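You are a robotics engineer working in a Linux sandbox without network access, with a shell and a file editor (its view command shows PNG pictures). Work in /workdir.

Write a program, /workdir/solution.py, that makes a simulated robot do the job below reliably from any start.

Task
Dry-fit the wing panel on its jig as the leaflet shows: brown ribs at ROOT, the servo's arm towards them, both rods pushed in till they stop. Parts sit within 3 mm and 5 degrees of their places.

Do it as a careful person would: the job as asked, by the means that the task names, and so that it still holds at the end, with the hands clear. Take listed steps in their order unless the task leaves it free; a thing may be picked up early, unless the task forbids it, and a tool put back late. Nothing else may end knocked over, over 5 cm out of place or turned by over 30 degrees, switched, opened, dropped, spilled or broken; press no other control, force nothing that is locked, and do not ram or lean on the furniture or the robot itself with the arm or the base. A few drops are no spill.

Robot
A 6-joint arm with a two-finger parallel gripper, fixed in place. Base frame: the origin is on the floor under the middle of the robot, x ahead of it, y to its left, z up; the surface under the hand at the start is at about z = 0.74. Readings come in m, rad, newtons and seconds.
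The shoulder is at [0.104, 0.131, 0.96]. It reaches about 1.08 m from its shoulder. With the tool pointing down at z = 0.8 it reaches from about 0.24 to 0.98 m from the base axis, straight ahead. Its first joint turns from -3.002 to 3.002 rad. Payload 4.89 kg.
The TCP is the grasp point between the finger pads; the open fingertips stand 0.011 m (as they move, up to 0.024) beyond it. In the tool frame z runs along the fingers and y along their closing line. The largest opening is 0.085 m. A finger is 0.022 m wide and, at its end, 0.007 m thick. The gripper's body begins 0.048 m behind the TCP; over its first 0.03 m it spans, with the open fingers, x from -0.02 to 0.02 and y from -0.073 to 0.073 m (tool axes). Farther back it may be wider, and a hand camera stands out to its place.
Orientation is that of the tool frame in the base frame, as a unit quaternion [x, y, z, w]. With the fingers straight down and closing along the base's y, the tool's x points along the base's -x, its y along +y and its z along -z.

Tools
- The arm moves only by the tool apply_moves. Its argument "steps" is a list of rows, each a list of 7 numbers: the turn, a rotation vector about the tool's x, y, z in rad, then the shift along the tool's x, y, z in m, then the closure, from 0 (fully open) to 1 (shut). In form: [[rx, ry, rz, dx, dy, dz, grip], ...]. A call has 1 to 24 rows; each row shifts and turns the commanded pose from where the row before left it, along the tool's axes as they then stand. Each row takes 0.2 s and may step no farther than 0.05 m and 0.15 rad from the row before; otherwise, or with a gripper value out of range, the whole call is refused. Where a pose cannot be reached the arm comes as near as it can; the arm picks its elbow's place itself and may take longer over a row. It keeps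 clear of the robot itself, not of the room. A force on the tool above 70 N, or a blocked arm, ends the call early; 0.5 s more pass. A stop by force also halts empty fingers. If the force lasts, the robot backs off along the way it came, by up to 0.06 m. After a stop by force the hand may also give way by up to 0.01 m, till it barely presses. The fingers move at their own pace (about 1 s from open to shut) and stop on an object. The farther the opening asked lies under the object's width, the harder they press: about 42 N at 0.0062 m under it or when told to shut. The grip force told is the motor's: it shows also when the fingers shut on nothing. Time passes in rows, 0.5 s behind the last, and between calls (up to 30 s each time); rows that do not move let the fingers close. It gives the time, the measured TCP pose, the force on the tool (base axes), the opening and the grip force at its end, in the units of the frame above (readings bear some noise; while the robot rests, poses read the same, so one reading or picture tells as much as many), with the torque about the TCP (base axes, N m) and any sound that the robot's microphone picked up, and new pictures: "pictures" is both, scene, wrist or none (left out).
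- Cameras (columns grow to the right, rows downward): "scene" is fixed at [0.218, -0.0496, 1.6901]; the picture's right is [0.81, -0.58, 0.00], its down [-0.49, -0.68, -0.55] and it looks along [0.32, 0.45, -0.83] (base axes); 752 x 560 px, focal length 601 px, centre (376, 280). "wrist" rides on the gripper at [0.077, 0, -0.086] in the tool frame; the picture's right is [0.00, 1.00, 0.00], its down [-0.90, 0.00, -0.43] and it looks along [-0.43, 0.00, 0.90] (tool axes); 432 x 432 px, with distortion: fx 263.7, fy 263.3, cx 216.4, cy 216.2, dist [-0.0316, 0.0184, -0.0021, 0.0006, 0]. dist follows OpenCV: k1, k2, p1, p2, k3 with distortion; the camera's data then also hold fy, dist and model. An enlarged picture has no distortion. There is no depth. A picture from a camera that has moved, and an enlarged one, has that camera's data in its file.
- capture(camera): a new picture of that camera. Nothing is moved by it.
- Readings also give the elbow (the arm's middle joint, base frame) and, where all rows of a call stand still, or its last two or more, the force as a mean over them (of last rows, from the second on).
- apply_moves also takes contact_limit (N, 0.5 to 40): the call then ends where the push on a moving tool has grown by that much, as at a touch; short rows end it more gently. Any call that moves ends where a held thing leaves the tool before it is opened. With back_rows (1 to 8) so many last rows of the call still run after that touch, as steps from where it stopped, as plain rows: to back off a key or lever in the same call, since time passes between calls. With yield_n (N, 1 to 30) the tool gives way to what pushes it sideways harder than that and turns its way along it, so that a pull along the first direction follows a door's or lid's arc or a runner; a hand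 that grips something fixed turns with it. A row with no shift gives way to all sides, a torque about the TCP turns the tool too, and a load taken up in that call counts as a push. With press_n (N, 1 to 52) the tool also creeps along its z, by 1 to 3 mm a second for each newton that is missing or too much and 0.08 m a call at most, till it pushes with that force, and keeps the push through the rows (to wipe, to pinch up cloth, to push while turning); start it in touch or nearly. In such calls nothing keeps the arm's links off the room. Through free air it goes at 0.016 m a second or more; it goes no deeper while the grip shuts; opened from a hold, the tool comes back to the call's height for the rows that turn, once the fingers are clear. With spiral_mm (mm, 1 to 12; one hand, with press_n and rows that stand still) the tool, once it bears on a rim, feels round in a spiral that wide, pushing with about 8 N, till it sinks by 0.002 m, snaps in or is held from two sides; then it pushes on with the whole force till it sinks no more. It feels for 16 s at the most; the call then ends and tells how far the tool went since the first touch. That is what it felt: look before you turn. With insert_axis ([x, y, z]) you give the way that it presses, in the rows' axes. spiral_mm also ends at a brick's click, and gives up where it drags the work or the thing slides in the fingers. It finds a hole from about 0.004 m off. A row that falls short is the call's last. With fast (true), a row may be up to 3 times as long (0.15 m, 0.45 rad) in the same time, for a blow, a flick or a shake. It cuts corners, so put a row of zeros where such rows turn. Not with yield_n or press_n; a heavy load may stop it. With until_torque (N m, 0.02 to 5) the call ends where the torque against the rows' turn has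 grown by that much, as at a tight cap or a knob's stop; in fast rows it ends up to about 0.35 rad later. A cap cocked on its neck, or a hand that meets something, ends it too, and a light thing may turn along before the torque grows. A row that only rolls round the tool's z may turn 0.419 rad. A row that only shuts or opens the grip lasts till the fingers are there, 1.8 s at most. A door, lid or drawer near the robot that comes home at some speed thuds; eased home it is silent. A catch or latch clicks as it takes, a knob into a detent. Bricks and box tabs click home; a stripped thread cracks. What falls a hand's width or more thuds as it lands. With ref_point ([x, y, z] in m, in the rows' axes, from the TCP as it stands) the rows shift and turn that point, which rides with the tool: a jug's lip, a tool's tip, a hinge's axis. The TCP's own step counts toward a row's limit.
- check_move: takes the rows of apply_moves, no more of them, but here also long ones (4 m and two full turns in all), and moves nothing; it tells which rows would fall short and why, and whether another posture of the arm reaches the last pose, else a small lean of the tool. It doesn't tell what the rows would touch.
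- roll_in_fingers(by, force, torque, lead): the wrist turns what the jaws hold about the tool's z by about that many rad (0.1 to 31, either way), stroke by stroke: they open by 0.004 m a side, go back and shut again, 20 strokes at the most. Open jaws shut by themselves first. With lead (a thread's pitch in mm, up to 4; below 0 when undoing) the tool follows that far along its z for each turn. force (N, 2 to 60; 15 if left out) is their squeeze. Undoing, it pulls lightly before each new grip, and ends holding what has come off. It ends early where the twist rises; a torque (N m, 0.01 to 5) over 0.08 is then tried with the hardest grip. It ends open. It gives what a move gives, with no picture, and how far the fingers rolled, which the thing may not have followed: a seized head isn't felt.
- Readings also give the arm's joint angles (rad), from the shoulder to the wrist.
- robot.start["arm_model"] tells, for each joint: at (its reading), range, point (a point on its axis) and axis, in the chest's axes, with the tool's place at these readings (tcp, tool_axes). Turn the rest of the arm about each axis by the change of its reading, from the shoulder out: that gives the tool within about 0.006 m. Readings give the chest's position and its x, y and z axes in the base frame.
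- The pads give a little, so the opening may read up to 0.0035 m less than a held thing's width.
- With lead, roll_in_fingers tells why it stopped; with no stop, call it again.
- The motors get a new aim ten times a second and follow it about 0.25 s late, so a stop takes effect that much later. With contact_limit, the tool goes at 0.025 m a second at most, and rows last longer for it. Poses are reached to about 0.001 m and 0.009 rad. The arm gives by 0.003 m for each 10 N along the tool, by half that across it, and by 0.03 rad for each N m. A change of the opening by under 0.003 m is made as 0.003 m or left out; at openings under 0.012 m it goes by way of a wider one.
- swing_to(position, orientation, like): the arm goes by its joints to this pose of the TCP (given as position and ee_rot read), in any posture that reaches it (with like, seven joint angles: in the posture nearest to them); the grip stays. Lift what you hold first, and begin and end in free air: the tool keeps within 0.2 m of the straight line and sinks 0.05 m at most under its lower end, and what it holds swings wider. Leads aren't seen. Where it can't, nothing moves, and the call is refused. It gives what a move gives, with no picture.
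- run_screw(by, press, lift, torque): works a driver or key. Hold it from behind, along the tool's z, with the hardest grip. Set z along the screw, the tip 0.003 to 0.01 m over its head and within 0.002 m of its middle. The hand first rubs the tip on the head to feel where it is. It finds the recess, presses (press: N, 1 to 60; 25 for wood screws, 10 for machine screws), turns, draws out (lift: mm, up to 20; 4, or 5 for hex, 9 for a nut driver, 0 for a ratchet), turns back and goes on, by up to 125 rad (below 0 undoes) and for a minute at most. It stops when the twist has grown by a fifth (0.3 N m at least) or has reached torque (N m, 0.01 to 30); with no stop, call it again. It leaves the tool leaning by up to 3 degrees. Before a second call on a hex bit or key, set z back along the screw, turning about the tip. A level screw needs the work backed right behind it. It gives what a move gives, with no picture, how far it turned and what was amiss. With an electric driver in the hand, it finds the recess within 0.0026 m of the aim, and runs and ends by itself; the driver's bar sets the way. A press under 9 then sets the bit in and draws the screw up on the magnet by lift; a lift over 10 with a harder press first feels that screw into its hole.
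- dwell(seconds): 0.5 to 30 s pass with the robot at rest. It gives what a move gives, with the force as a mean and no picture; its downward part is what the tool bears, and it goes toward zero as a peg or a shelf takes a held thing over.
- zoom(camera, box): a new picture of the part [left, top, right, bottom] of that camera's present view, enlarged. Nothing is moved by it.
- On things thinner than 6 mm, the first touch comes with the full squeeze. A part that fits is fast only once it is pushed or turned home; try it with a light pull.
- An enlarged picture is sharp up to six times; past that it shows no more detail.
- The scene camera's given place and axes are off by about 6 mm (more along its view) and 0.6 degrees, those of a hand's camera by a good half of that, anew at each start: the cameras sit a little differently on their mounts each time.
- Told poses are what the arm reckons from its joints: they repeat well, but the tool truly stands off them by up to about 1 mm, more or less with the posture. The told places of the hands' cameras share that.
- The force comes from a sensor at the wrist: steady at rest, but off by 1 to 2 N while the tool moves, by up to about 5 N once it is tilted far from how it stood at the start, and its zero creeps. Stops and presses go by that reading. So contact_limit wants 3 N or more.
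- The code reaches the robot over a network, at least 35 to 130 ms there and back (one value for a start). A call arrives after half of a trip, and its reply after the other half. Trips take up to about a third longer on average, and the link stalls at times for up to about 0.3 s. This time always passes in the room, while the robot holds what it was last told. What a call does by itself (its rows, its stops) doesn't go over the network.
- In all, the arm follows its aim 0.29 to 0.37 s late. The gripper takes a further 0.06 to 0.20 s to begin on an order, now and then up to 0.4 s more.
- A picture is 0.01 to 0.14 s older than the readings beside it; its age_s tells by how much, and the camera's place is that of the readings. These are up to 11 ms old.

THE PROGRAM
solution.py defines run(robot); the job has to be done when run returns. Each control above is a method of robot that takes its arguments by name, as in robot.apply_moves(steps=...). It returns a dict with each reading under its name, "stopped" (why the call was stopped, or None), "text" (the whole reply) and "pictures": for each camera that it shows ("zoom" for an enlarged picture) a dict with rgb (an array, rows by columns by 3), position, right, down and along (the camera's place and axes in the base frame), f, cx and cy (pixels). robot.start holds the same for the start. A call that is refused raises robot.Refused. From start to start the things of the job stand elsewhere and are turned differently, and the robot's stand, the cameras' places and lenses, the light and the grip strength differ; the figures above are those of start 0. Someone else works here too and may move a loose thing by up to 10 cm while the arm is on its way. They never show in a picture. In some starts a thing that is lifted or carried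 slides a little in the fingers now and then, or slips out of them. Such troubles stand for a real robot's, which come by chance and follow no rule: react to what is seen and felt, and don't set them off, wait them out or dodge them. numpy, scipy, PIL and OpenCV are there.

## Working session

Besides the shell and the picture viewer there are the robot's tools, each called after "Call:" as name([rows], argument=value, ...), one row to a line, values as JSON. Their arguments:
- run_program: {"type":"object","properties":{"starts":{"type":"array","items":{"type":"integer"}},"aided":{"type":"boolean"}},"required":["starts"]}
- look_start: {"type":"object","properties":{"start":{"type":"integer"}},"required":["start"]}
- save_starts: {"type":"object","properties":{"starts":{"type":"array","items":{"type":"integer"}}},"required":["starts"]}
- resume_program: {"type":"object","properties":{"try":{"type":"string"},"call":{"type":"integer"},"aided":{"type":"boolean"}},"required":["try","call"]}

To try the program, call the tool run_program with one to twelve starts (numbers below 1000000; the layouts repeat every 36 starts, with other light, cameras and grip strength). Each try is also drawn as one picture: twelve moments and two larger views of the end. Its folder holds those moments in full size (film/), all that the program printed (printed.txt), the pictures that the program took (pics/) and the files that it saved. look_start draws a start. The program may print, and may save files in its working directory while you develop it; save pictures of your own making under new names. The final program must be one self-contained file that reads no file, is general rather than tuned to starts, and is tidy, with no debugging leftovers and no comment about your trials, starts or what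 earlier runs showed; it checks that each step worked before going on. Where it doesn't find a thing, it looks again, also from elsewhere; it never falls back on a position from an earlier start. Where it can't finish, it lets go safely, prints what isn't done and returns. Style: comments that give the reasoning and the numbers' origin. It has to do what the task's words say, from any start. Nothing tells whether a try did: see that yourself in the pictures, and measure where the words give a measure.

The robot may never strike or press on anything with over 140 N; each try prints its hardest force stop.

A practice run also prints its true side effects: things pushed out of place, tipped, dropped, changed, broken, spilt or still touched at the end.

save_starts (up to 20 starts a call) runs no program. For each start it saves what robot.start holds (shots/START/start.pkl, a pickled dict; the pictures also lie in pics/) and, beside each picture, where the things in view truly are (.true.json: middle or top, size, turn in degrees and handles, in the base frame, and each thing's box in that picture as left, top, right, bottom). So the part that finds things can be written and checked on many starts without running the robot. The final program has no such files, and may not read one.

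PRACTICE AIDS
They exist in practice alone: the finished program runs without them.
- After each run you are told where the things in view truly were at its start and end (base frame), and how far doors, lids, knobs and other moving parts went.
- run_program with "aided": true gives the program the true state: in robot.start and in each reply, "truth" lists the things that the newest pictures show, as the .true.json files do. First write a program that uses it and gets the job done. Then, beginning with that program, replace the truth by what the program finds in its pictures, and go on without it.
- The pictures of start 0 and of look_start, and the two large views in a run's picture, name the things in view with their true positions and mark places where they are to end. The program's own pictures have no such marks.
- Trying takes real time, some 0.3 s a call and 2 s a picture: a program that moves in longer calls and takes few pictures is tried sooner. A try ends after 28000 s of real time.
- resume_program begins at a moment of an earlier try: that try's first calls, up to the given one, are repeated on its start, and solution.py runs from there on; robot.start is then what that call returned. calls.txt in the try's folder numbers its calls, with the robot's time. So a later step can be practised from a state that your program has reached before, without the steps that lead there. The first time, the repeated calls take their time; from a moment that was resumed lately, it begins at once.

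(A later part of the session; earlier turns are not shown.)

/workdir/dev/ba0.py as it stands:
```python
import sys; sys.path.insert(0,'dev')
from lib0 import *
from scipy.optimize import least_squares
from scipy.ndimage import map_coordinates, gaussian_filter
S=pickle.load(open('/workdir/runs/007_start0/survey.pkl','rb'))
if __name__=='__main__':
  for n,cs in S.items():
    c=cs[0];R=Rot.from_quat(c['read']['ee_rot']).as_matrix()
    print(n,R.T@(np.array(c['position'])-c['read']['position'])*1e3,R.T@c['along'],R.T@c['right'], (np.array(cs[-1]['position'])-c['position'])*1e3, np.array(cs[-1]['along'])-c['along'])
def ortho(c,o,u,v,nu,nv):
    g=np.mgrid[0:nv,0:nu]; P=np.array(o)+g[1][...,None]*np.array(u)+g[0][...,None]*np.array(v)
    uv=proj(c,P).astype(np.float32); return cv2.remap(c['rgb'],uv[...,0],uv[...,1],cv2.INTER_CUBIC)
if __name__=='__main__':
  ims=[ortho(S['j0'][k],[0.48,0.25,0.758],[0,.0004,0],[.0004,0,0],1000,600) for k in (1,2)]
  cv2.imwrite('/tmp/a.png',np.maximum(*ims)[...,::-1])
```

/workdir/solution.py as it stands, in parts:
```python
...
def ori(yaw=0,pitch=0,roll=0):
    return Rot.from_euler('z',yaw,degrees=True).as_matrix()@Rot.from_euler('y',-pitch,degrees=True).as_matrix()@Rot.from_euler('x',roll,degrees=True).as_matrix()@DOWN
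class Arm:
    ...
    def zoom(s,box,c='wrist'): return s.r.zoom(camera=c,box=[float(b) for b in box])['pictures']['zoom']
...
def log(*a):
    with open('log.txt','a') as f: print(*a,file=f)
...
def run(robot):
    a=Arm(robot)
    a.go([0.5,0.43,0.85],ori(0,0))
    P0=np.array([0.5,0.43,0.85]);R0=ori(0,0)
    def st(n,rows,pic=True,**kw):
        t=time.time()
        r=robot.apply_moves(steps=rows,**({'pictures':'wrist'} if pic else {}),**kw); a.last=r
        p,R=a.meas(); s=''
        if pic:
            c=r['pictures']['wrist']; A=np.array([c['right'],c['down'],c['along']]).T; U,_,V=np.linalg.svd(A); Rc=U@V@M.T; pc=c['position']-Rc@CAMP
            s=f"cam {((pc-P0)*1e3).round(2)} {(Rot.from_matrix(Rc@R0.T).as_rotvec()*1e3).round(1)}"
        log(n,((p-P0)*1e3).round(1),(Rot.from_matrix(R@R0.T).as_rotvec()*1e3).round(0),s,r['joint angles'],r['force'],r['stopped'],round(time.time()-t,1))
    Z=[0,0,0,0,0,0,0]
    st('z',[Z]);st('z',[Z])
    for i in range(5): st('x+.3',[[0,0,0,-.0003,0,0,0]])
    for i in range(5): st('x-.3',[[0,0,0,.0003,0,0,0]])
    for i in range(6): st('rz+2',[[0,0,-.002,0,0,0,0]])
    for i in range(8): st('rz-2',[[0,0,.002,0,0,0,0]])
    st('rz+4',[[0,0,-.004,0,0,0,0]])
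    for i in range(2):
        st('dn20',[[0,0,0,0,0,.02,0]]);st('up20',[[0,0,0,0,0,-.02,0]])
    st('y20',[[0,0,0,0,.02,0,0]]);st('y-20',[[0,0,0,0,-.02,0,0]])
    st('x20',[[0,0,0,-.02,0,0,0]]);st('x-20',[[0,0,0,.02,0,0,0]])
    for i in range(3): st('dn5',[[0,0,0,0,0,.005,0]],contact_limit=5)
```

```bash
cd /workdir; d=$(ls -d runs/* | tail -1); cat $d/log.txt | tr -s ' '
```

```text
z [ 0.1 0. -0.5] [ 0. -2. 4.] cam [-0.12 -0.64 -0.52] [-1. -1. 4.5] [0.555, 0.476, 0.0, 1.773, 2.251, 1.571, 0.552] [0.1, 0.2, 0.0] None 1.0
z [ 0.1 0. -0.5] [ 0. -2. 4.] cam [-0.12 -0.63 -0.43] [-0.8 -0.9 4.4] [0.555, 0.476, 0.0, 1.773, 2.251, 1.571, 0.552] [0.0, 0.0, -0.1] None 0.7
x+.3 [ 0.1 0. -0.5] [ 0. -2. 4.] cam [-0.12 -0.63 -0.43] [-0.9 -0.9 4.4] [0.555, 0.476, 0.0, 1.773, 2.251, 1.571, 0.552] [0.0, 0.0, 0.1] None 0.8
x+.3 [ 0.8 -0.7 -0.7] [ 0. -2. 4.] cam [ 1.18 -0.73 -0.63] [-0.7 -0.9 4.3] [0.553, 0.476, 0.0, 1.772, 2.25, 1.571, 0.55] [0.1, 0.2, 0.0] None 0.6
x+.3 [ 1.4 0.2 -0.3] [ 0. -2. 4.] cam [ 1.48 -0.24 -0.73] [-0.7 -0.9 4.2] [0.553, 0.478, 0.0, 1.77, 2.25, 1.571, 0.55] [-0.2, 0.3, 0.3] None 0.6
x+.3 [ 1.3 0.1 -0.4] [ 0. -2. 4.] cam [ 1.37 -0.34 -0.84] [-0.7 -0.8 4.1] [0.553, 0.48, 0.0, 1.77, 2.25, 1.571, 0.55] [-0.2, 0.1, 0.2] None 0.6
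x+.3 [ 1.4 0.1 -0.4] [ 0. -2. 4.] cam [ 1.38 -0.34 -0.73] [-0.7 -0.9 4.2] [0.553, 0.48, 0.0, 1.77, 2.25, 1.571, 0.55] [-0.2, 0.0, 0.2] None 0.6
x-.3 [ 1.4 0.1 -0.4] [ 0. -2. 4.] cam [ 1.38 -0.34 -0.73] [-0.7 -0.9 4.2] [0.553, 0.48, 0.0, 1.77, 2.25, 1.571, 0.55] [-0.2, 0.2, 0.3] None 0.7
x-.3 [ 1.4 0.1 -0.4] [ 0. -2. 4.] cam [ 1.38 -0.34 -0.83] [-0.7 -0.9 4.2] [0.553, 0.48, 0.0, 1.77, 2.25, 1.571, 0.55] [-0.2, 0.3, 0.3] None 0.6
x-.3 [ 1.3 0.2 -0.4] [ 0. -2. 4.] cam [ 1.38 -0.34 -0.73] [-0.6 -0.9 4.1] [0.553, 0.48, 0.0, 1.77, 2.25, 1.571, 0.55] [-0.3, 0.2, 0.2] None 0.6
x-.3 [ 0.1 0. -0.4] [ 0. -2. 4.] cam [ 0.19 -0.43 -0.52] [-0.7 -1. 4.3] [0.555, 0.476, 0.0, 1.773, 2.251, 1.571, 0.552] [0.0, 0.0, 0.0] None 0.6
x-.3 [ 0.2 0. -0.3] [ 0. -2. 4.] cam [ 0.3 -0.43 -0.41] [-0.7 -1.1 4.3] [0.555, 0.476, 0.0, 1.773, 2.251, 1.571, 0.552] [0.1, 0.1, 0.4] None 0.6
rz+2 [ 0.2 0. -0.3] [ 0. -2. 4.] cam [ 0.29 -0.43 -0.42] [-0.7 -1. 4.3] [0.555, 0.476, 0.0, 1.773, 2.251, 1.571, 0.552] [0.1, 0.2, 0.6] None 0.7
rz+2 [ 0.2 0. -0.3] [ 0. -2. 4.] cam [ 0.3 -0.43 -0.41] [-0.7 -1.1 4.3] [0.555, 0.476, 0.0, 1.773, 2.251, 1.571, 0.552] [0.0, 0.2, 0.3] None 0.7
rz+2 [ 0.2 0. -0.3] [ 0. -2. 4.] cam [ 0.3 -0.43 -0.41] [-0.7 -1.1 4.3] [0.555, 0.476, 0.0, 1.773, 2.251, 1.571, 0.552] [0.4, 0.1, 0.3] None 0.7
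rz+2 [ 0.2 0. -0.3] [ 0. -2. 4.] cam [ 0.29 -0.44 -0.52] [-0.7 -1. 4.2] [0.555, 0.476, 0.0, 1.773, 2.251, 1.571, 0.552] [0.1, 0.0, 0.4] None 0.7
rz+2 [ 0.2 0. -0.3] [ 0. -2. 4.] cam [ 0.29 -0.44 -0.42] [-0.7 -1. 4.2] [0.555, 0.476, 0.0, 1.773, 2.251, 1.571, 0.552] [0.0, 0.0, 0.5] None 0.6
rz+2 [ 0.2 0. -0.3] [ 0. -2. 12.] cam [ 0.18 -0.47 -0.53] [-0.8 -1. 13. ] [0.555, 0.476, 0.0, 1.773, 2.251, 1.571, 0.543] [-0.3, 0.0, 0.4] None 0.7
rz-2 [ 0.2 0. -0.3] [ 0. -2. 12.] cam [ 0.18 -0.47 -0.53] [-0.8 -1. 13. ] [0.555, 0.476, 0.0, 1.773, 2.251, 1.571, 0.543] [0.0, -0.1, 0.6] None 0.6
rz-2 [ 0.2 0. -0.3] [ 0. -2. 12.] cam [ 0.18 -0.47 -0.53] [-0.8 -1. 13. ] [0.555, 0.476, 0.0, 1.773, 2.251, 1.571, 0.543] [-0.2, -0.1, 0.6] None 0.7
rz-2 [ 0.2 0. -0.3] [ 0. -2. 4.] cam [ 0.21 -0.31 -0.41] [-0.5 -1.2 4.4] [0.555, 0.476, 0.0, 1.773, 2.251, 1.571, 0.552] [-0.3, 0.1, 0.4] None 0.6
rz-2 [ 0.2 0. -0.3] [ 0. -2. 4.] cam [ 0.21 -0.32 -0.41] [-0.5 -1.2 4.3] [0.555, 0.476, 0.0, 1.773, 2.251, 1.571, 0.552] [0.0, 0.4, 0.4] None 0.6
rz-2 [ 0.2 0. -0.3] [ 0. -2. 4.] cam [ 0.21 -0.32 -0.41] [-0.5 -1.2 4.2] [0.555, 0.476, 0.0, 1.773, 2.251, 1.571, 0.552] [0.0, -0.3, 0.4] None 0.6
rz-2 [ 0.2 0. -0.3] [ 0. -2. 4.] cam [ 0.21 -0.32 -0.41] [-0.5 -1.2 4.2] [0.555, 0.476, 0.0, 1.773, 2.251, 1.571, 0.552] [-0.2, 0.1, 0.3] None 0.6
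rz-2 [ 0.2 0. -0.3] [ 0. -2. -6.] cam [ 0.08 -0.5 -0.73] [-0.7 -0.9 -4.4] [0.555, 0.476, 0.0, 1.773, 2.251, 1.571, 0.56] [0.0, 0.3, 0.0] None 0.6
rz-2 [ 0.2 0. -0.3] [ 0. -2. -6.] cam [ 0.08 -0.48 -0.73] [-0.7 -0.9 -4.2] [0.555, 0.476, 0.0, 1.773, 2.251, 1.571, 0.56] [0.0, 0.1, 0.2] None 0.7
rz+4 [ 0.2 0. -0.3] [ 0. -2. -6.] cam [ 0.08 -0.48 -0.73] [-0.6 -0.9 -4.2] [0.555, 0.476, 0.0, 1.773, 2.251, 1.571, 0.56] [0.0, -0.1, 0.2] None 0.7
dn20 [ 0.1 -0.1 -20.6] [ 0. 0. -6.] cam [ 0.22 -0.42 -20.28] [-1.1 -0.2 -4.3] [0.555, 0.508, 0.0, 1.787, 2.295, 1.571, 0.56] [0.3, 0.2, 0.3] None 0.8
up20 [ 0.4 0. -0.3] [ 0. -2. -6.] cam [ 0.01 -0.48 -0.4 ] [-0.4 -1.3 -4.4] [0.555, 0.476, 0.0, 1.773, 2.251, 1.571, 0.56] [0.1, -0.5, -0.4] None 0.8
dn20 [ 0.2 0.1 -20.1] [ 0. 0. -6.] cam [ 0.26 -0.1 -20.25] [-0.9 -0.7 -4.2] [0.555, 0.508, 0.0, 1.785, 2.295, 1.571, 0.56] [0.1, -0.4, 0.0] None 1.0
up20 [ 0.2 -0.1 -0.8] [ 0. -2. -6.] cam [ 0.04 -0.26 -0.67] [-0.4 -1.7 -4.2] [0.553, 0.478, 0.0, 1.773, 2.253, 1.571, 0.56] [0.3, 0.0, -0.4] None 0.9
y20 [ 0. 20. -0.7] [-2. 0. -6.] cam [ 0.04 19.67 -0.57] [-2.2 -0.4 -4.4] [0.583, 0.504, 0.0, 1.726, 2.231, 1.573, 0.588] [-0.3, -0.3, 0.1] None 0.8
y-20 [-0.1 0.3 -0.7] [ 2. -2. -6.] cam [-0.1 -0.18 -0.61] [ 0.3 -1.1 -4. ] [0.555, 0.476, 0.0, 1.773, 2.251, 1.569, 0.56] [-0.1, 0.1, 0.0] None 0.7
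x20 [19.7 -0.4 -0.6] [ 0. 0. -6.] cam [19.99 -1.04 -0.61] [-1.1 0.1 -4.5] [0.536, 0.504, 0.0, 1.728, 2.232, 1.571, 0.543] [-0.1, -0.1, -0.1] None 0.7
x-20 [ 0.2 -0.6 -0.8] [ 0. -2. -6.] cam [ 0.26 -0.8 -0.76] [-0.5 -1.8 -4.6] [0.553, 0.476, 0.0, 1.775, 2.253, 1.571, 0.56] [0.3, 0.0, -0.3] None 0.7
dn5 [ 0. -0.2 -5.4] [ 0. 0. -6.] cam [-0.23 -0.61 -5.44] [-0.9 -0.8 -4.3] [0.555, 0.483, 0.0, 1.777, 2.262, 1.571, 0.56] [-0.2, 0.3, 0.4] None 0.6
dn5 [ 0.1 -0.2 -10.8] [ 0. -2. -6.] cam [ -0. -0.52 -10.61] [-0.9 -1.1 -4.4] [0.555, 0.492, 0.0, 1.78, 2.274, 1.571, 0.56] [0.1, 0.0, 0.2] None 0.7
dn5 [ -0.1 -0.2 -15.8] [ 0. 0. -6.] cam [ -0.03 -0.44 -15.94] [-1.2 -0.8 -4.4] [0.555, 0.501, 0.0, 1.784, 2.286, 1.571, 0.56] [0.1, 0.0, 0.1] None 0.8
```

```bash
cd /workdir; python3 - <<'E'
s=open('solution.py').read()
i=s.index("    Z=[0,0")
s=s[:i].replace("log(n,((p-P0)*1e3).round(1),(Rot.from_matrix(R@R0.T).as_rotvec()*1e3).round(0),s,r['joint angles'],r['force'],r['stopped'],round(time.time()-t,1))","log(n,((p-P0)*1e3).round(1),s,r['stopped'] or '')")+'''    Z=[0,0,0,0,0,0,0]
    st('z',[Z])
    for i in range(6): st('rz+2 via 40',[[0,0,.04,0,0,0,0],[0,0,-.042,0,0,0,0]])
    for i in range(4): st('rz-2 via 40 pause',[[0,0,.04,0,0,0,0],Z,[0,0,-.038,0,0,0,0]])
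    for i in range(4): st('ry+2 via 40',[[0,.04,0,0,0,0,0],[0,-.038,0,0,0,0,0]])
    for i in range(6): st('x+.2 via z',[[0,0,0,0,0,-.006,0],[0,0,0,-.0002,0,.006,0]])
    for i in range(6): st('y+.2 via z',[[0,0,0,0,0,-.006,0],[0,0,0,0,.0002,.006,0]])
    for i in range(6): st('x-.2 via x',[[0,0,0,.006,0,0,0],[0,0,0,-.0058,0,0,0]])
    for i in range(6): st('y-.2 via y',[[0,0,0,0,.006,0,0],[0,0,0,0,-.0062,0,0]])
    for k in range(3):
        q=Rot.from_matrix(ori(np.degrees(.002*k))).as_quat()
        r=robot.swing_to(position=[0.5,0.43+.0003*k,0.85],orientation=[float(v) for v in q]); log(r['time_s'],r['stopped'])
        st('swing',[Z])
'''
open('solution.py','w').write(s)
E
```

```text
(no output)
```

Call:
run_program(starts=[0])

```text
start 0: the program ran to its end; ended at 53 s after 46 calls; force stops 0; side effects: none; picture: runs/009_start0/film.png
truly, at the start (base frame, m): tip plate middle [0.569, 0.722, 0.766], turned -90.0 degrees; pale rib middle [0.569, 0.867, 0.762], turned -90.0 degrees; pale rib middle [0.569, 0.838, 0.762], turned -90.0 degrees; pale rib middle [0.569, 0.78, 0.762], turned -90.0 degrees; pale rib middle [0.569, 0.751, 0.762], turned -90.0 degrees; pale rib middle [0.569, 0.664, 0.762], turned -90.0 degrees; root rib middle [0.569, 0.809, 0.762], turned -90.0 degrees; root rib middle [0.569, 0.693, 0.762], turned -90.0 degrees; slotted spar middle [0.583, 0.221, 0.742], turned -9.0 degrees; slotted spar middle [0.704, 0.074, 0.756], turned -1.0 degrees; leading edge strip middle [0.644, 0.136, 0.76], turned 0.0 degrees; trailing edge strip middle [0.644, 0.105, 0.758], turned 0.0 degrees; top spar middle [0.563, -0.032, 0.743], turned -173.0 degrees; top spar middle [0.644, 0.043, 0.755], turned 0.0 degrees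; wing joiner rod middle [0.717, 0.325, 0.764], turned -90.0 degrees; locating rod middle [0.751, 0.325, 0.763], turned -90.0 degrees
truly, at the end (base frame, m): tip plate middle [0.569, 0.722, 0.766], turned -90.0 degrees; pale rib middle [0.569, 0.867, 0.762], turned -90.0 degrees; pale rib middle [0.569, 0.838, 0.762], turned -90.0 degrees; pale rib middle [0.569, 0.78, 0.762], turned -90.0 degrees; pale rib middle [0.569, 0.751, 0.762], turned -90.0 degrees; root rib middle [0.569, 0.809, 0.762], turned -90.0 degrees; root rib middle [0.569, 0.693, 0.762], turned -90.0 degrees; slotted spar middle [0.583, 0.221, 0.742], turned -9.0 degrees; slotted spar middle [0.704, 0.074, 0.756], turned -1.0 degrees; leading edge strip middle [0.644, 0.136, 0.76], turned 0.0 degrees; trailing edge strip middle [0.644, 0.105, 0.758], turned 0.0 degrees; top spar middle [0.563, -0.032, 0.743], turned -173.0 degrees; top spar middle [0.644, 0.043, 0.755], turned 0.0 degrees; wing joiner rod middle [0.717, 0.325, 0.764], turned -90.0 degrees; locating rod middle [0.751, 0.325, 0.763], turned -90.0 degrees; servo mount middle [0.739, 0.5, 0.758], turned -90.0 degrees
```

```bash
cd /workdir; d=$(ls -d runs/* | tail -1); cat $d/log.txt | tr -s ' '
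```

```text
z [-0.1 -0.3 -0.5] cam [-0.23 -0.7 -0.33] [-0.7 -0.9 4.6] 
rz+2 via 40 [ 0. -0.3 -0.4] cam [-0.12 -0.68 -0.32] [-0.8 -1. 2.4] 
rz+2 via 40 [ 0. -0.3 -0.4] cam [-0.12 -0.74 -0.33] [-0.7 -0.9 6.8] 
rz+2 via 40 [ 0. -0.3 -0.4] cam [-0.12 -0.69 -0.33] [-0.8 -0.9 6.2] 
rz+2 via 40 [ 0. -0.3 -0.4] cam [-0.12 -0.74 -0.33] [-0.7 -0.9 6.7] 
rz+2 via 40 [ 0. -0.3 -0.4] cam [ 0.09 -0.68 -0.51] [-0.5 -1.1 8.6] 
rz+2 via 40 [ 0. -0.3 -0.4] cam [ 0.09 -0.55 -0.31] [-0.6 -1.1 13. ] 
rz-2 via 40 pause [ 0. -0.3 -0.4] cam [ 0.09 -0.56 -0.31] [-0.6 -1.1 12.8] 
rz-2 via 40 pause [ 0. -0.3 -0.4] cam [ 0.07 -0.53 -0.54] [-0.7 -0.8 6.8] 
rz-2 via 40 pause [ 0. -0.4 -0.4] cam [ 0.07 -0.51 -0.54] [-0.6 -0.8 3.1] 
rz-2 via 40 pause [ 0.1 -0.4 -0.4] cam [ 0.16 -0.47 -0.54] [-0.6 -0.8 4.9] 
ry+2 via 40 [ 0.5 -0.2 -0.2] cam [ 0.45 -0.44 -0.11] [-3.7 4.1 5. ] 
ry+2 via 40 [ 0.4 -0.2 0. ] cam [ 0.3 -0.42 -0.12] [0.2 8.1 4.7] 
ry+2 via 40 [ 0.2 -0.1 0.1] cam [ 0.1 -0.31 0.08] [1.3 8.1 4.9] 
ry+2 via 40 [ 0.5 -0.2 0. ] cam [ 0.37 -0.45 -0.01] [-3.2 11.9 4.4] 
x+.2 via z [ 0.5 -0.1 -0.6] cam [ 0.6 -0.4 -0.79] [-2.9 11.6 4.7] 
x+.2 via z [ 0.5 -0.1 -0.2] cam [ 0.59 -0.39 -0.4 ] [-2.9 11.7 4.7] 
x+.2 via z [ 0.5 -0.1 -0.2] cam [ 0.59 -0.39 -0.39] [-2.9 11.7 4.7] 
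x+.2 via z [ 1.3 -0.6 -0.1] cam [ 1.21 -0.99 -0.38] [-3.1 11.5 4.9] 
x+.2 via z [ 1.3 -0.7 -0.9] cam [ 1.21 -0.99 -0.88] [-3.1 11.5 4.9] 
x+.2 via z [ 1.8 0. -0.5] cam [ 1.65 -0.31 -0.53] [-3.1 12.1 4.7] 
y+.2 via z [ 1.9 -0.1 -0.2] cam [ 1.76 -0.41 -0.12] [-3. 12. 4.6] 
y+.2 via z [ 1.9 0. -0.7] cam [ 1.76 -0.4 -0.72] [-3. 12. 4.6] 
y+.2 via z [ 1.2 0.5 -0.4] cam [ 1.18 -0.03 -0.9 ] [-3.2 11.8 4.5] 
y+.2 via z [ 1.1 0.5 -0.1] cam [ 1.07 -0.04 -0.51] [-3.2 11.9 4.5] 
y+.2 via z [1.3 1.1 0. ] cam [ 1.59 0.8 -0.1 ] [-3.1 11.7 4.8] 
y+.2 via z [1.3 1.2 0. ] cam [ 1.59 0.91 -0.19] [-3. 11.6 4.8] 
x-.2 via x [ 0.9 1. -0.1] cam [ 1.19 0.61 -0.3 ] [-3. 11.7 4.8] 
x-.2 via x [ 0.8 1.7 -0.3] cam [ 1.09 1.21 -0.3 ] [-3. 11.7 4.8] 
x-.2 via x [ 0.7 0.7 -0.3] cam [ 0.79 0.41 -0.49] [-3. 11.7 4.8] 
x-.2 via x [ 0.7 1.1 -0.4] cam [ 0.88 0.81 -0.5 ] [-3. 11.8 4.9] 
x-.2 via x [ 0.4 0.9 -0.4] cam [ 0.49 0.51 -0.59] [-3. 11.7 4.9] 
x-.2 via x [-0.2 1.3 -0.5] cam [-0.12 0.9 -0.4 ] [-3.1 11.8 4.8] 
y-.2 via y [-0.2 1. -0.6] cam [-0.1 0.63 -0.59] [-2.8 11.6 4.8] 
y-.2 via y [ 0.3 0.8 -0.6] cam [ 0.4 0.43 -0.59] [-2.8 11.6 4.8] 
y-.2 via y [ 0. 0.8 -0.7] cam [ 0.1 0.43 -0.69] [-2.7 11.6 4.8] 
y-.2 via y [-0.1 0.2 -0.7] cam [ 0.1 -0.2 -0.79] [-3. 11.6 4.7] 
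y-.2 via y [-0.1 0.5 -0.7] cam [ 0.1 -0. -0.69] [-3. 11.6 4.7] 
y-.2 via y [ 0.1 -0.2 -0.5] cam [ 0.3 -0.61 -0.59] [-3. 11.6 4.6] 
48.5 None
swing [ 0. -0.3 -0.4] cam [ 0.46 -0.61 -0.55] [-0.7 -0.7 4.5] 
50.3 None
swing [ 0. -0.3 -0.4] cam [ 0.45 -0.61 -0.56] [-0.7 -0.6 4.5] 
52.1 None
swing [ 0.1 0.7 -0.5] cam [ 0.36 0.38 -0.25] [-0.7 -0.7 4.4] 
```

```bash
cd /workdir; python3 - <<'E'
import sys; sys.path.insert(0,'dev')
from ba0 import *
import json
ims=[]
for i in range(6,18):
    d=pickle.load(open(f'shots/{i}/start.pkl','rb')); T=json.load(open(f'shots/{i}/pics/000_scene.true.json'))['things']
    tp=[t for t in T if t['name']=='tip plate'][0]['centre']
    ims.append(ortho(d['pictures']['scene'],[tp[0]-.35,tp[1]-.95,0.75],[0,.0022,0],[.0022,0,0],540,320))
    print(i,[(t['name'][0],round(t['centre'][1]-tp[1],3),t['yaw']) for t in T if 'rib' in t['name']][::3], end='; ')
cv2.imwrite('/tmp/a.png',np.vstack([np.hstack(ims[k:k+3]) for k in (0,3,6,9)])[...,::-1])
E
```

```text
6 [('p', 0.145, -90.0), ('p', 0.029, -90.0), ('r', -0.029, -90.0)]; 7 [('p', 0.145, -90.0), ('p', 0.029, -90.0), ('r', -0.029, -90.0)]; 8 [('p', 0.145, -90.0), ('p', 0.029, -90.0), ('r', -0.029, -90.0)]; 9 [('p', 0.145, -90.0), ('p', 0.029, -90.0), ('r', -0.029, -90.0)]; 10 [('p', 0.145, -90.0), ('p', 0.029, -90.0), ('r', -0.029, -90.0)]; 11 [('p', 0.145, -90.0), ('p', 0.029, -90.0), ('r', -0.029, -90.0)]; 12 [('p', 0.145, -90.0), ('p', 0.029, -90.0), ('r', -0.029, -90.0)]; 13 [('p', 0.145, -90.0), ('p', 0.029, -90.0), ('r', -0.029, -90.0)]; 14 [('p', 0.145, -90.0), ('p', 0.029, -90.0), ('r', -0.029, -90.0)]; 15 [('p', 0.145, -90.0), ('p', 0.029, -90.0), ('r', -0.029, -90.0)]; 16 [('p', 0.145, -90.0), ('p', 0.029, -90.0), ('r', -0.029, -90.0)]; 17 [('p', 0.145, -90.0), ('p', 0.029, -90.0), ('r',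 -0.029, -90.0)]; 
```

View /tmp/a.png

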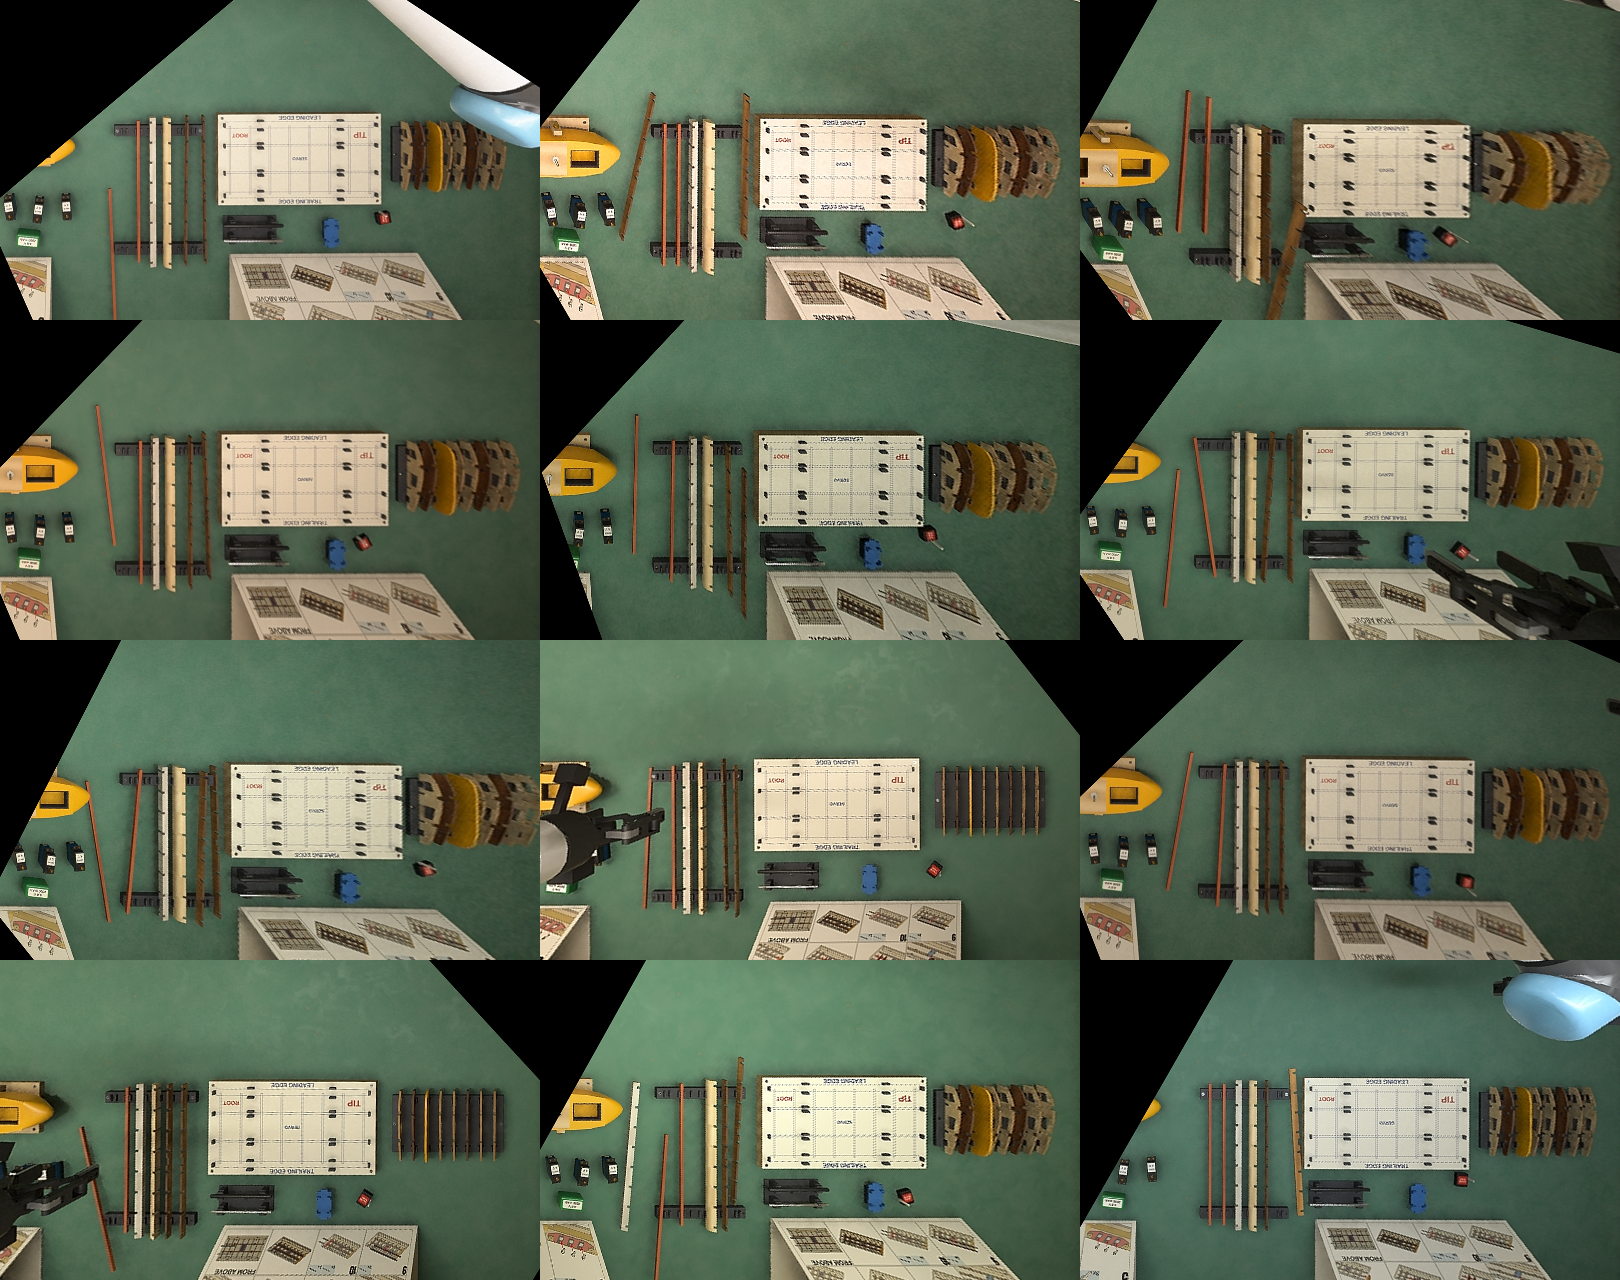

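```bash
mkdir -p /workdir/src; cd /workdir/src; cat > 00_head.py <<'E'
"""Dry-fit the wing panel on its jig, in the order of the leaflet.

Lengths are in mm and poses are 4 x 4 matrices; metres appear only at the robot's controls.
"""
import itertools

import cv2
import numpy as np
from scipy.optimize import least_squares
from scipy.spatial.transform import Rotation


class Trouble(Exception):
    """A step did not work out; the message says what was seen or felt."""


# ---------------------------------------------------------------------------------------------
# Poses
# ---------------------------------------------------------------------------------------------

def frame(axes=np.eye(3), origin=(0, 0, 0)):
    pose = np.eye(4)
    pose[:3, :3], pose[:3, 3] = axes, origin
    return pose


def shift(x=0.0, y=0.0, z=0.0):
    return frame(origin=(x, y, z))


def turn(axis, degrees):
    return frame(Rotation.from_euler(axis, degrees, degrees=True).as_matrix())


def inverse(pose):
    return frame(pose[:3, :3].T, -pose[:3, :3].T @ pose[:3, 3])


def carry(pose, points):
    """The points, given in the pose's own axes, in the axes that the pose is given in."""
    return np.asarray(points, float) @ pose[:3, :3].T + pose[:3, 3]


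def to_vector(pose):
    """A pose as six numbers: its shift (mm) and its rotation vector (rad)."""
    return np.r_[pose[:3, 3], Rotation.from_matrix(pose[:3, :3]).as_rotvec()]


def from_vector(vector):
    return frame(Rotation.from_rotvec(vector[3:]).as_matrix(), vector[:3])


def blend(start, end, share):
    return start @ from_vector(share * to_vector(inverse(start) @ end))


def heading(pose):
    """The direction of the pose's x axis seen from above, in degrees."""
    return np.degrees(np.arctan2(pose[1, 0], pose[0, 0]))


def unit(vectors):
    return vectors / np.maximum(np.linalg.norm(vectors, axis=-1, keepdims=True), 1e-9)


def wrap(degrees):
    return (degrees + 180) % 360 - 180


# The tool with its fingers straight down, closing along y, and the camera on the -x side.
DOWN = frame(np.diag([-1.0, 1.0, -1.0]))


E
cat > 10_shapes.py <<'E'
# ---------------------------------------------------------------------------------------------
# Solids
# ---------------------------------------------------------------------------------------------

def box(xs, ys, zs):
    """A cell: eight corners, with x changing slowest and z fastest."""
    return np.array(list(itertools.product(xs, ys, zs)), float)


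def slabs(top, bottom, ys):
    """Cells of a plate between two outlines z(x), given as corner lists; it spans ys."""
    cells = []
    breaks = np.unique([x for x, _ in [*top, *bottom]])
    for left, right in zip(breaks, breaks[1:]):
        # Read a hair inside the slab, since an outline may jump at a break.
        cells.append([(x, y, np.interp(inside, *np.transpose(outline)))
                      for x, inside in ((left, left + 1e-6), (right, right - 1e-6))
                      for y in ys for outline in (bottom, top)])
    return list(np.array(cells))


def bar(top, bottom, xs):
    """Cells of a bar along x whose section lies between two outlines z(y)."""
    return [cell.reshape(2, 2, 2, 3).transpose(1, 0, 2, 3).reshape(8, 3)[:, [1, 0, 2]]
            for cell in slabs(top, bottom, xs)]


def notch(middle, width, rim, floor, bevel=(0, 0)):
    """Outline corners of a notch cut from the level rim to the level floor."""
    half, knee = width / 2, rim + np.sign(floor - rim) * bevel[1]
    side = [(half + bevel[0], rim), (half, knee), (half, floor)]
    return [(middle - x, z) for x, z in side] + [(middle + x, z) for x, z in side[::-1]]


class Solid:
    """A body made of convex six-sided cells, with sample points along its edges."""

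    FACES = np.array([(0, 1, 3, 2), (4, 5, 7, 6), (0, 1, 5, 4), (2, 3, 7, 6), (0, 2, 6, 4),
                      (1, 3, 7, 5)])
    EDGES = [(a, a | bit) for a in range(8) for bit in (1, 2, 4) if not a & bit]

    def __init__(self, cells, spacing=3.0):
        self.cells = np.array(cells, float)
        self.corners = self.cells.reshape(-1, 3)
        self.low, self.high = self.corners.min(0), self.corners.max(0)
        self.size, self.middle = self.high - self.low, (self.high + self.low) / 2
        self.extremes = box(*zip(self.low, self.high))
        quads = self.cells[:, self.FACES]
        normals = unit(np.cross(quads[:, :, 2] - quads[:, :, 0], quads[:, :, 3] - quads[:, :, 1]))
        outward = quads.mean(2) - self.cells.mean(1)[:, None]
        self.normals = normals * np.sign((normals * outward).sum(-1, keepdims=True))
        self.offsets = (self.normals * quads.mean(2)).sum(-1)
        self.points, self.tangents = self._edge_samples(spacing)

    def _heights(self, points):
        """Height of each point over each face of each cell."""
        flat = points @ self.normals.reshape(-1, 3).T - self.offsets.ravel()
        return flat.reshape(len(points), len(self.cells), 6)

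    def distance(self, points):
        """Distance from the surface, negative inside (a little short beside edges)."""
        return self._heights(points).max(2).min(1)

    def blocks(self, points, eye):
        """Whether the body stands between each point and the eye."""
        start = self._heights(points)
        rate = self._heights(eye[None]) - start
        crossing = -start / np.where(np.abs(rate) < 1e-9, 1e-9, rate)
        enter = np.where(rate <= -1e-9, crossing, 0).max(2)
        leave = np.where(rate > -1e-9, crossing, 1).min(2)
        return (np.maximum(enter, 0) < np.minimum(leave, 1)).any(1)

    def _edge_samples(self, spacing):
        """Points a hair outside the body's creases; seams between cells are left out."""
        points, tangents = [], []
        for cell, (a, b) in itertools.product(self.cells, self.EDGES):
            length = np.linalg.norm(cell[b] - cell[a])
            if length > 0.9:
                count = int(np.ceil(min(length / spacing + 1, length / 1.2)))
                shares = (np.arange(count) + 0.5) / count
                points.extend(cell[a] + np.outer(shares, cell[b] - cell[a]))
                tangents.extend([(cell[b] - cell[a]) / length] * count)
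        _, first = np.unique(np.round(points, 2) + 0.0, axis=0, return_index=True)
        points, tangents = np.array(points)[first], np.array(tangents)[first]
        # On a flat face just half of a small ring round the point is free of material.
        across = unit(np.cross(tangents, (0.31, 0.52, 0.79)))
        ring = [np.cos(a) * across + np.sin(a) * np.cross(tangents, across)
                for a in np.arange(32) * np.pi / 16]
        free = np.array([self.distance(points + 0.02 * way) > 0 for way in ring])
        crease = (free.sum(0) != 16) & free.any(0)
        outward = unit((free[..., None] * ring).sum(0))
        return (points + 0.02 * outward)[crease], tangents[crease]


# ---------------------------------------------------------------------------------------------
# The kit, as measured in close pictures of it
# ---------------------------------------------------------------------------------------------
# The jig's axes: x from the leading to the trailing edge, y from ROOT to TIP, z up from the
# middle of its top. Every part has its length along x, is gripped across y, and stands on z = 0.

BOARD = (200, 360, 18)
STATIONS = np.arange(-154, 155, 44)             # y of the ribs, ROOT first
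SPAR_LINES = (-32, 28)                          # x of the two spars
LEADING_LINE, TRAILING_LINE = -77, 77.5         # x of the edge strips' middles
STRIP_END = 164                                 # half the length of spars and strips
TOP_SPAR_FLOORS = (21.2, 16)                    # z of the ribs' two top notches
ROD_HOLES = ((-18, 13), (45, 9.5))              # x and z of the brown ribs' holes
ROD_LENGTH = 130
SLOT_BEVEL = (1.2, 2)
RIB_BOTTOM = [(-75, 0), *notch(-32, 4.5, 0, 7.2, SLOT_BEVEL), *notch(28, 4.5, 0, 7.2, SLOT_BEVEL),
              (76, 0)]
RIB_TOP = [(-75, 13.5), (-71.5, 16), (-60, 21.5), (-45, 26), (-36.4, 27), (-35.3, 25),
           (-35.3, 21.2), (-28.7, 21.2), (-28.7, 26), (-27.6, 28), (-4, 27), (23.6, 22.8),
           (24.7, 20.8), (24.7, 16), (31.3, 16), (31.3, 19), (32.4, 21), (56, 16), (76, 10)]
PLATE_TOP = [(-75, 18), (-71, 27), (-62, 33), (-44, 36), (36, 36), (62, 32), (72, 25), (76, 16)]


def slotted_spar_solid():
    cuts = sorted([(y, 4.5, 14, 6.8, SLOT_BEVEL) for y in STATIONS] + [(0, 14.6, 14, 10, (0.9, 2))])
    top = [(-STRIP_END, 14), *[corner for cut in cuts for corner in notch(*cut)], (STRIP_END, 14)]
    return Solid(slabs(top, [(-STRIP_END, 0), (STRIP_END, 0)], (-2, 2)), 5)


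def edge_strip_solid(back, front):
    """A strip from two sections: the whole back, and the front that is notched for the ribs."""
    def piece(top, xs):
        return bar(top, [(top[0][0], 0), (top[-1][0], 0)], xs)
    ends = np.sort(np.r_[-STRIP_END, STATIONS - 2.6, STATIONS + 2.6, STRIP_END]).reshape(-1, 2)
    return Solid(piece(back, (-STRIP_END, STRIP_END)) + [c for xs in ends for c in piece(front, xs)], 5)


def tray_solid():
    cells = [box((-27.7, 27.7), (-15.5, 15.5), (0, 3)), box((-32, -27.7), (-7, 7), (0, 3)),
             box((27.7, 32), (-7, 7), (0, 3))]
    for sx, sy in itertools.product((-1, 1), repeat=2):
        cells += [box((15.3 * sx, 18.3 * sx), (6.3 * sy, 12.3 * sy), (3, 8.5)),
                  box((11.8 * sx, 17.8 * sx), (12.3 * sy, 15.3 * sy), (3, 8.5))]
    return Solid(cells)


def servo_solid():
    """The case, and the arm that stands up beside its -y face."""
    return Solid([box((-15, 15), (-12, 12), (0, 11)), box((2, 6), (-15.6, -13.6), (4, 26))])


def rod_solid(diameter):
    """A rod as a 14-sided bar, without the 2 mm of bevel at each end."""
    angles = np.linspace(np.pi, 0, 8) * 0.998 + 0.003
    top = np.c_[np.cos(angles), 1 + np.sin(angles)] * diameter / 2
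    bottom = np.c_[top[:, 0], diameter - top[:, 1]]
    return Solid(bar(top, bottom, (-ROD_LENGTH / 2, ROD_LENGTH / 2)), 5)


def jig_solid():
    """The board with its guide pegs: a pair on each strip at y = +-88, and a stop at each end."""
    cells = [box((-BOARD[0] / 2, BOARD[0] / 2), (-BOARD[1] / 2, BOARD[1] / 2), (-BOARD[2], 0))]
    for x, width in ((LEADING_LINE, 14), (SPAR_LINES[0], 4), (SPAR_LINES[1], 4), (TRAILING_LINE, 13)):
        for sx, sy in itertools.product((-1, 1), repeat=2):
            face = x + sx * (width / 2 + 0.4)
            cells.append(box((face, face + 3.8 * sx), (81 * sy, 95 * sy), (0, 6)))
        cells += [box((x - 4, x + 4), (164.4 * sy, 168.4 * sy), (0, 8)) for sy in (-1, 1)]
    return Solid(cells)


def printed_lines():
    """Points and directions along the parts' outlines that are printed on the jig."""
    long_lines = np.array([-84, -70.2, -33.85, -30.15, 26.15, 29.85, 71.15, 84])
    cross_lines = np.r_[STATIONS - 1.88, STATIONS + 1.88]
    samples = [(x, y, 0, 0, 1, 0) for x in long_lines for y in np.arange(-160, 161, 4)
               if np.abs(cross_lines - y).min() > 3]
    samples += [(x, y, 0, 1, 0, 0) for y in cross_lines for x in np.arange(-66, 68, 4)
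                if np.abs(long_lines - x).min() > 3]
    return np.hsplit(np.array(samples, float), 2)


JIG = jig_solid()


E
cat > 20_hand.py <<'E'
# ---------------------------------------------------------------------------------------------
# The hand and its camera
# ---------------------------------------------------------------------------------------------

# The camera's stated mount in the tool's axes: it leans 25.5 degrees towards the fingers.
CAMERA = shift(77, 0, -86) @ turn("y", -25.5) @ turn("z", 90)
FULL_GAP = 85.2
PICTURE_SIZE = 432


def fingertip(gap):
    """How far the fingertips stand beyond the TCP: they swing on links of 57 mm."""
    return 24 - 57 + np.sqrt(57 ** 2 - (gap / 2 - 6) ** 2)


def gripper_solid(gap):
    """Fingers, links, body and camera in the tool's axes, a little too large."""
    tip, half = fingertip(gap), gap / 2
    cells = [box((-38, 38), (-45, 45), (-130, -62)), box((-20, 20), (-60, 60), (-62, -46)),
             box((62, 100), (-20, 20), (-125, -92))]
    for side in (-1, 1):
        levels = [(tip, 11, half, half + 7), (tip - 18, 11, half, half + 8),
                  (tip - 38, 11.5, half, half + 16), (tip - 46, 18, half + 2, half + 30),
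                  (-46, 20, 3, 62 + half / 4)]
        for lower, upper in zip(levels, levels[1:]):
            cells.append([(sx * level[1], side * level[2 + k], level[0])
                          for sx in (-1, 1) for k in (0, 1) for level in (upper, lower)])
    return Solid(cells, 4)


class Picture:
    """A wrist picture with the camera's geometry. Its hand pose comes from the camera's data,
    which are ten times finer than the pose readings."""

    def __init__(self, data, hand):
        self.owner, self.gap = hand, hand.gap
        self.rgb = np.asarray(data["rgb"], np.float32)
        left, _, right = np.linalg.svd(np.transpose([data["right"], data["down"], data["along"]]))
        self.told = frame(left @ right, 1000 * np.asarray(data["position"]))
        self.hand = self.told @ inverse(CAMERA)
        self.focal = np.array([data["f"], data.get("fy", data["f"])])
        self.centre = np.array([data["cx"], data["cy"]])
        self.distortion = data.get("dist", (0, 0, 0, 0, 0))

    @property
    def camera(self):
        return self.told @ self.owner.mount_error

    def project(self, points, camera=None):
        local = carry(inverse(self.camera if camera is None else camera), points)
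        x, y = np.moveaxis(np.clip(local[..., :2] / np.maximum(local[..., 2:], 1), -1.5, 1.5), -1, 0)
        k1, k2, p1, p2, _ = self.distortion
        r2 = x * x + y * y
        radial = 1 + k1 * r2 + k2 * r2 * r2
        return self.centre + self.focal * np.stack(
            [x * radial + 2 * p1 * x * y + p2 * (r2 + 2 * x * x),
             y * radial + 2 * p2 * x * y + p1 * (r2 + 2 * y * y)], -1)

    def colours(self, pixels):
        """Colours at a two-dimensional array of pixel positions."""
        return cv2.remap(self.rgb, pixels.astype(np.float32), None, cv2.INTER_LINEAR,
                         borderMode=cv2.BORDER_REPLICATE)

    def sees(self, points, bodies=()):
        """Whether points are in the picture and hidden neither by the gripper nor by bodies,
        which are pairs of a solid and its pose."""
        pixels = self.project(points)
        seen = ((pixels > 2) & (pixels < PICTURE_SIZE - 3)).all(-1)
        for solid, pose in [(self.owner.gripper(self.gap), self.hand), *bodies]:
            back = inverse(pose)
            seen[seen] = ~solid.blocks(carry(back, points[seen]), carry(back, self.camera[:3, 3]))
        return seen


class Hand:
    """Moves the tool through poses in the base frame and takes the wrist pictures."""

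    def __init__(self, robot):
        self.robot, self.reading = robot, robot.start
        self.mount_error = np.eye(4)
        self.closure = 0.0
        self.aim = self.pose            # what the robot's commanded pose is believed to be
        self._grippers = {}

    @property
    def pose(self):
        return frame(Rotation.from_quat(self.reading["ee_rot"]).as_matrix(),
                     1000 * np.asarray(self.reading["position"]))

    @property
    def gap(self):
        return 1000 * self.reading["finger_gap"]

    @property
    def force(self):
        return np.array(self.reading["force"], float)

    def gripper(self, gap):
        gap = round(gap)
        if gap not in self._grippers:
            self._grippers[gap] = gripper_solid(gap)
        return self._grippers[gap]

    def _rows(self, poses, stride, swing):
        rows, last = [], self.aim
        for pose in poses:
            whole = to_vector(inverse(last) @ pose)
            count = max(1, int(np.ceil(max(np.linalg.norm(whole[:3]) / stride,
                                           np.linalg.norm(whole[3:]) / swing))))
            for k in range(count):
                axes = Rotation.from_rotvec(whole[3:] * k / count).as_matrix()
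                rows.append([*(whole[3:] / count).tolist(),
                             *(axes.T @ whole[:3] / count / 1000).tolist(), self.closure])
            last = pose
        return rows

    def move(self, *poses, stride=40, swing=0.14, **options):
        """Goes through the poses, by stride mm and swing rad a row at most, and comes to rest.
        Returns why the robot stopped short, or None."""
        rows = self._rows(poses, stride, swing) + [[0.0] * 6 + [self.closure]]
        for first in range(0, len(rows), 24):
            self.reading = self.robot.apply_moves(steps=rows[first:first + 24], **options)
            if self.reading["stopped"]:
                self.aim = self.pose
                return self.reading["stopped"]
        # Poses are reached to 1 mm and 0.009 rad. More means that the arm fell short, and the
        # rest is scatter round the commanded pose, which readings therefore correct only in part.
        miss = to_vector(inverse(poses[-1]) @ self.pose)
        short = np.linalg.norm(miss[:3]) > 6 or np.linalg.norm(miss[3:]) > 0.04
        self.aim = blend(poses[-1], self.pose, 1 if short else 0.5)
        return "out of reach" if short else None

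    def open_to(self, gap):
        self.closure = float(np.clip(1 - gap / FULL_GAP, 0, 1))
        self.reading = self.robot.apply_moves(steps=[[0.0] * 6 + [self.closure]])

    def picture(self):
        return Picture(self.robot.capture(camera="wrist")["pictures"]["wrist"], self)

    def enlarged(self, left, top, size):
        left, top = np.clip([left, top], 0, PICTURE_SIZE - size)
        area = [float(v) for v in (left, top, left + size, top + size)]
        return Picture(self.robot.zoom(camera="wrist", box=area)["pictures"]["zoom"], self)


E
cat > ../dev/build.sh <<'E'
#!/bin/bash
# build.sh [extra files...]: concatenates src/*.py (+ extras) into solution.py
cd /workdir; cat src/[0-9]*.py "$@" > solution.py; python3 -m py_compile solution.py
E
chmod +x ../dev/build.sh
cat > ../dev/t_survey.py <<'E'
import pickle,time
def log(*a):
    with open('log.txt','a') as f: print(*a,file=f)
def run(robot):
    h=Hand(robot); p=h.pose
    h.move(shift(z=max(0,1050-p[2,3]))@p)
    for y in np.arange(-500,751,178):
        x=min(580,60+np.sqrt(845**2-y*y))
        s=h.move(shift(x,y,1040)@turn('z',-90)@DOWN)
        log(y,s,h.pose[:3,3],h.reading['joint angles'])
        h.enlarged(0,0,216);h.enlarged(216,0,216)
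    if abs(robot.start['position'][0]-0.6194)<1e-3:
        h.move(shift(420,450,900)@DOWN)
        for tgt in [shift(569,867,770)@DOWN,shift(569,867,770)@turn('y',-30)@DOWN,shift(569,867,770)@turn('y',-40)@DOWN,shift(550,867,770)@turn('y',-35)@DOWN,shift(569,838,770)@turn('y',-25)@DOWN]:
            r=robot.check_move(steps=h._rows([tgt],1e4,10)); log({k:v for k,v in r.items() if k!='pictures'})
        for g in [85,60,45,30,20,14,0]:
            h.open_to(g); top=740+fingertip(g)
            h.move(shift(420,450,top+6)@DOWN); h.picture(); f0=h.force
            s=h.move(shift(420,450,top-5)@DOWN,stride=.7,contact_limit=3); p=h.picture()
            log(g,h.gap,s,p.hand[:3,3]-[0,0,top],h.pose[2,3]-top,h.force-f0)
            a=h.aim; s=h.move(shift(z=-1)@a); log('  1 more',s,h.picture().hand[2,3]-top,h.force-f0)
            s=h.move(shift(z=10)@a); log('  up 10',s,(h.picture().hand-a)[:3,3],h.force-f0)
            h.move(shift(420,450,790)@DOWN)
E
../dev/build.sh dev/t_survey.py; cd ..; python3 -c "
import time;t=time.time()
from solution import *
for s in (slotted_spar_solid(),tray_solid(),servo_solid(),rod_solid(8),JIG,gripper_solid(20),Solid(slabs(RIB_TOP,RIB_BOTTOM,(-2,2)))): print(len(s.cells),len(s.points),s.size,time.time()-t)"
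```

```text
37 672 [328.   4.  14.] 0.6605253219604492
11 424 [64.  31.   8.5] 0.6607756614685059
2 156 [30.  27.6 26. ] 0.6608407497406006
7 488 [130.           7.99996044   7.80047293] 0.6608834266662598
25 1904 [200. 360.  26.] 0.6609196662902832
11 1010 [138.        129.        153.8594759] 0.6609542369842529
22 443 [151.           4.          27.99999996] 0.6609866619110107
```

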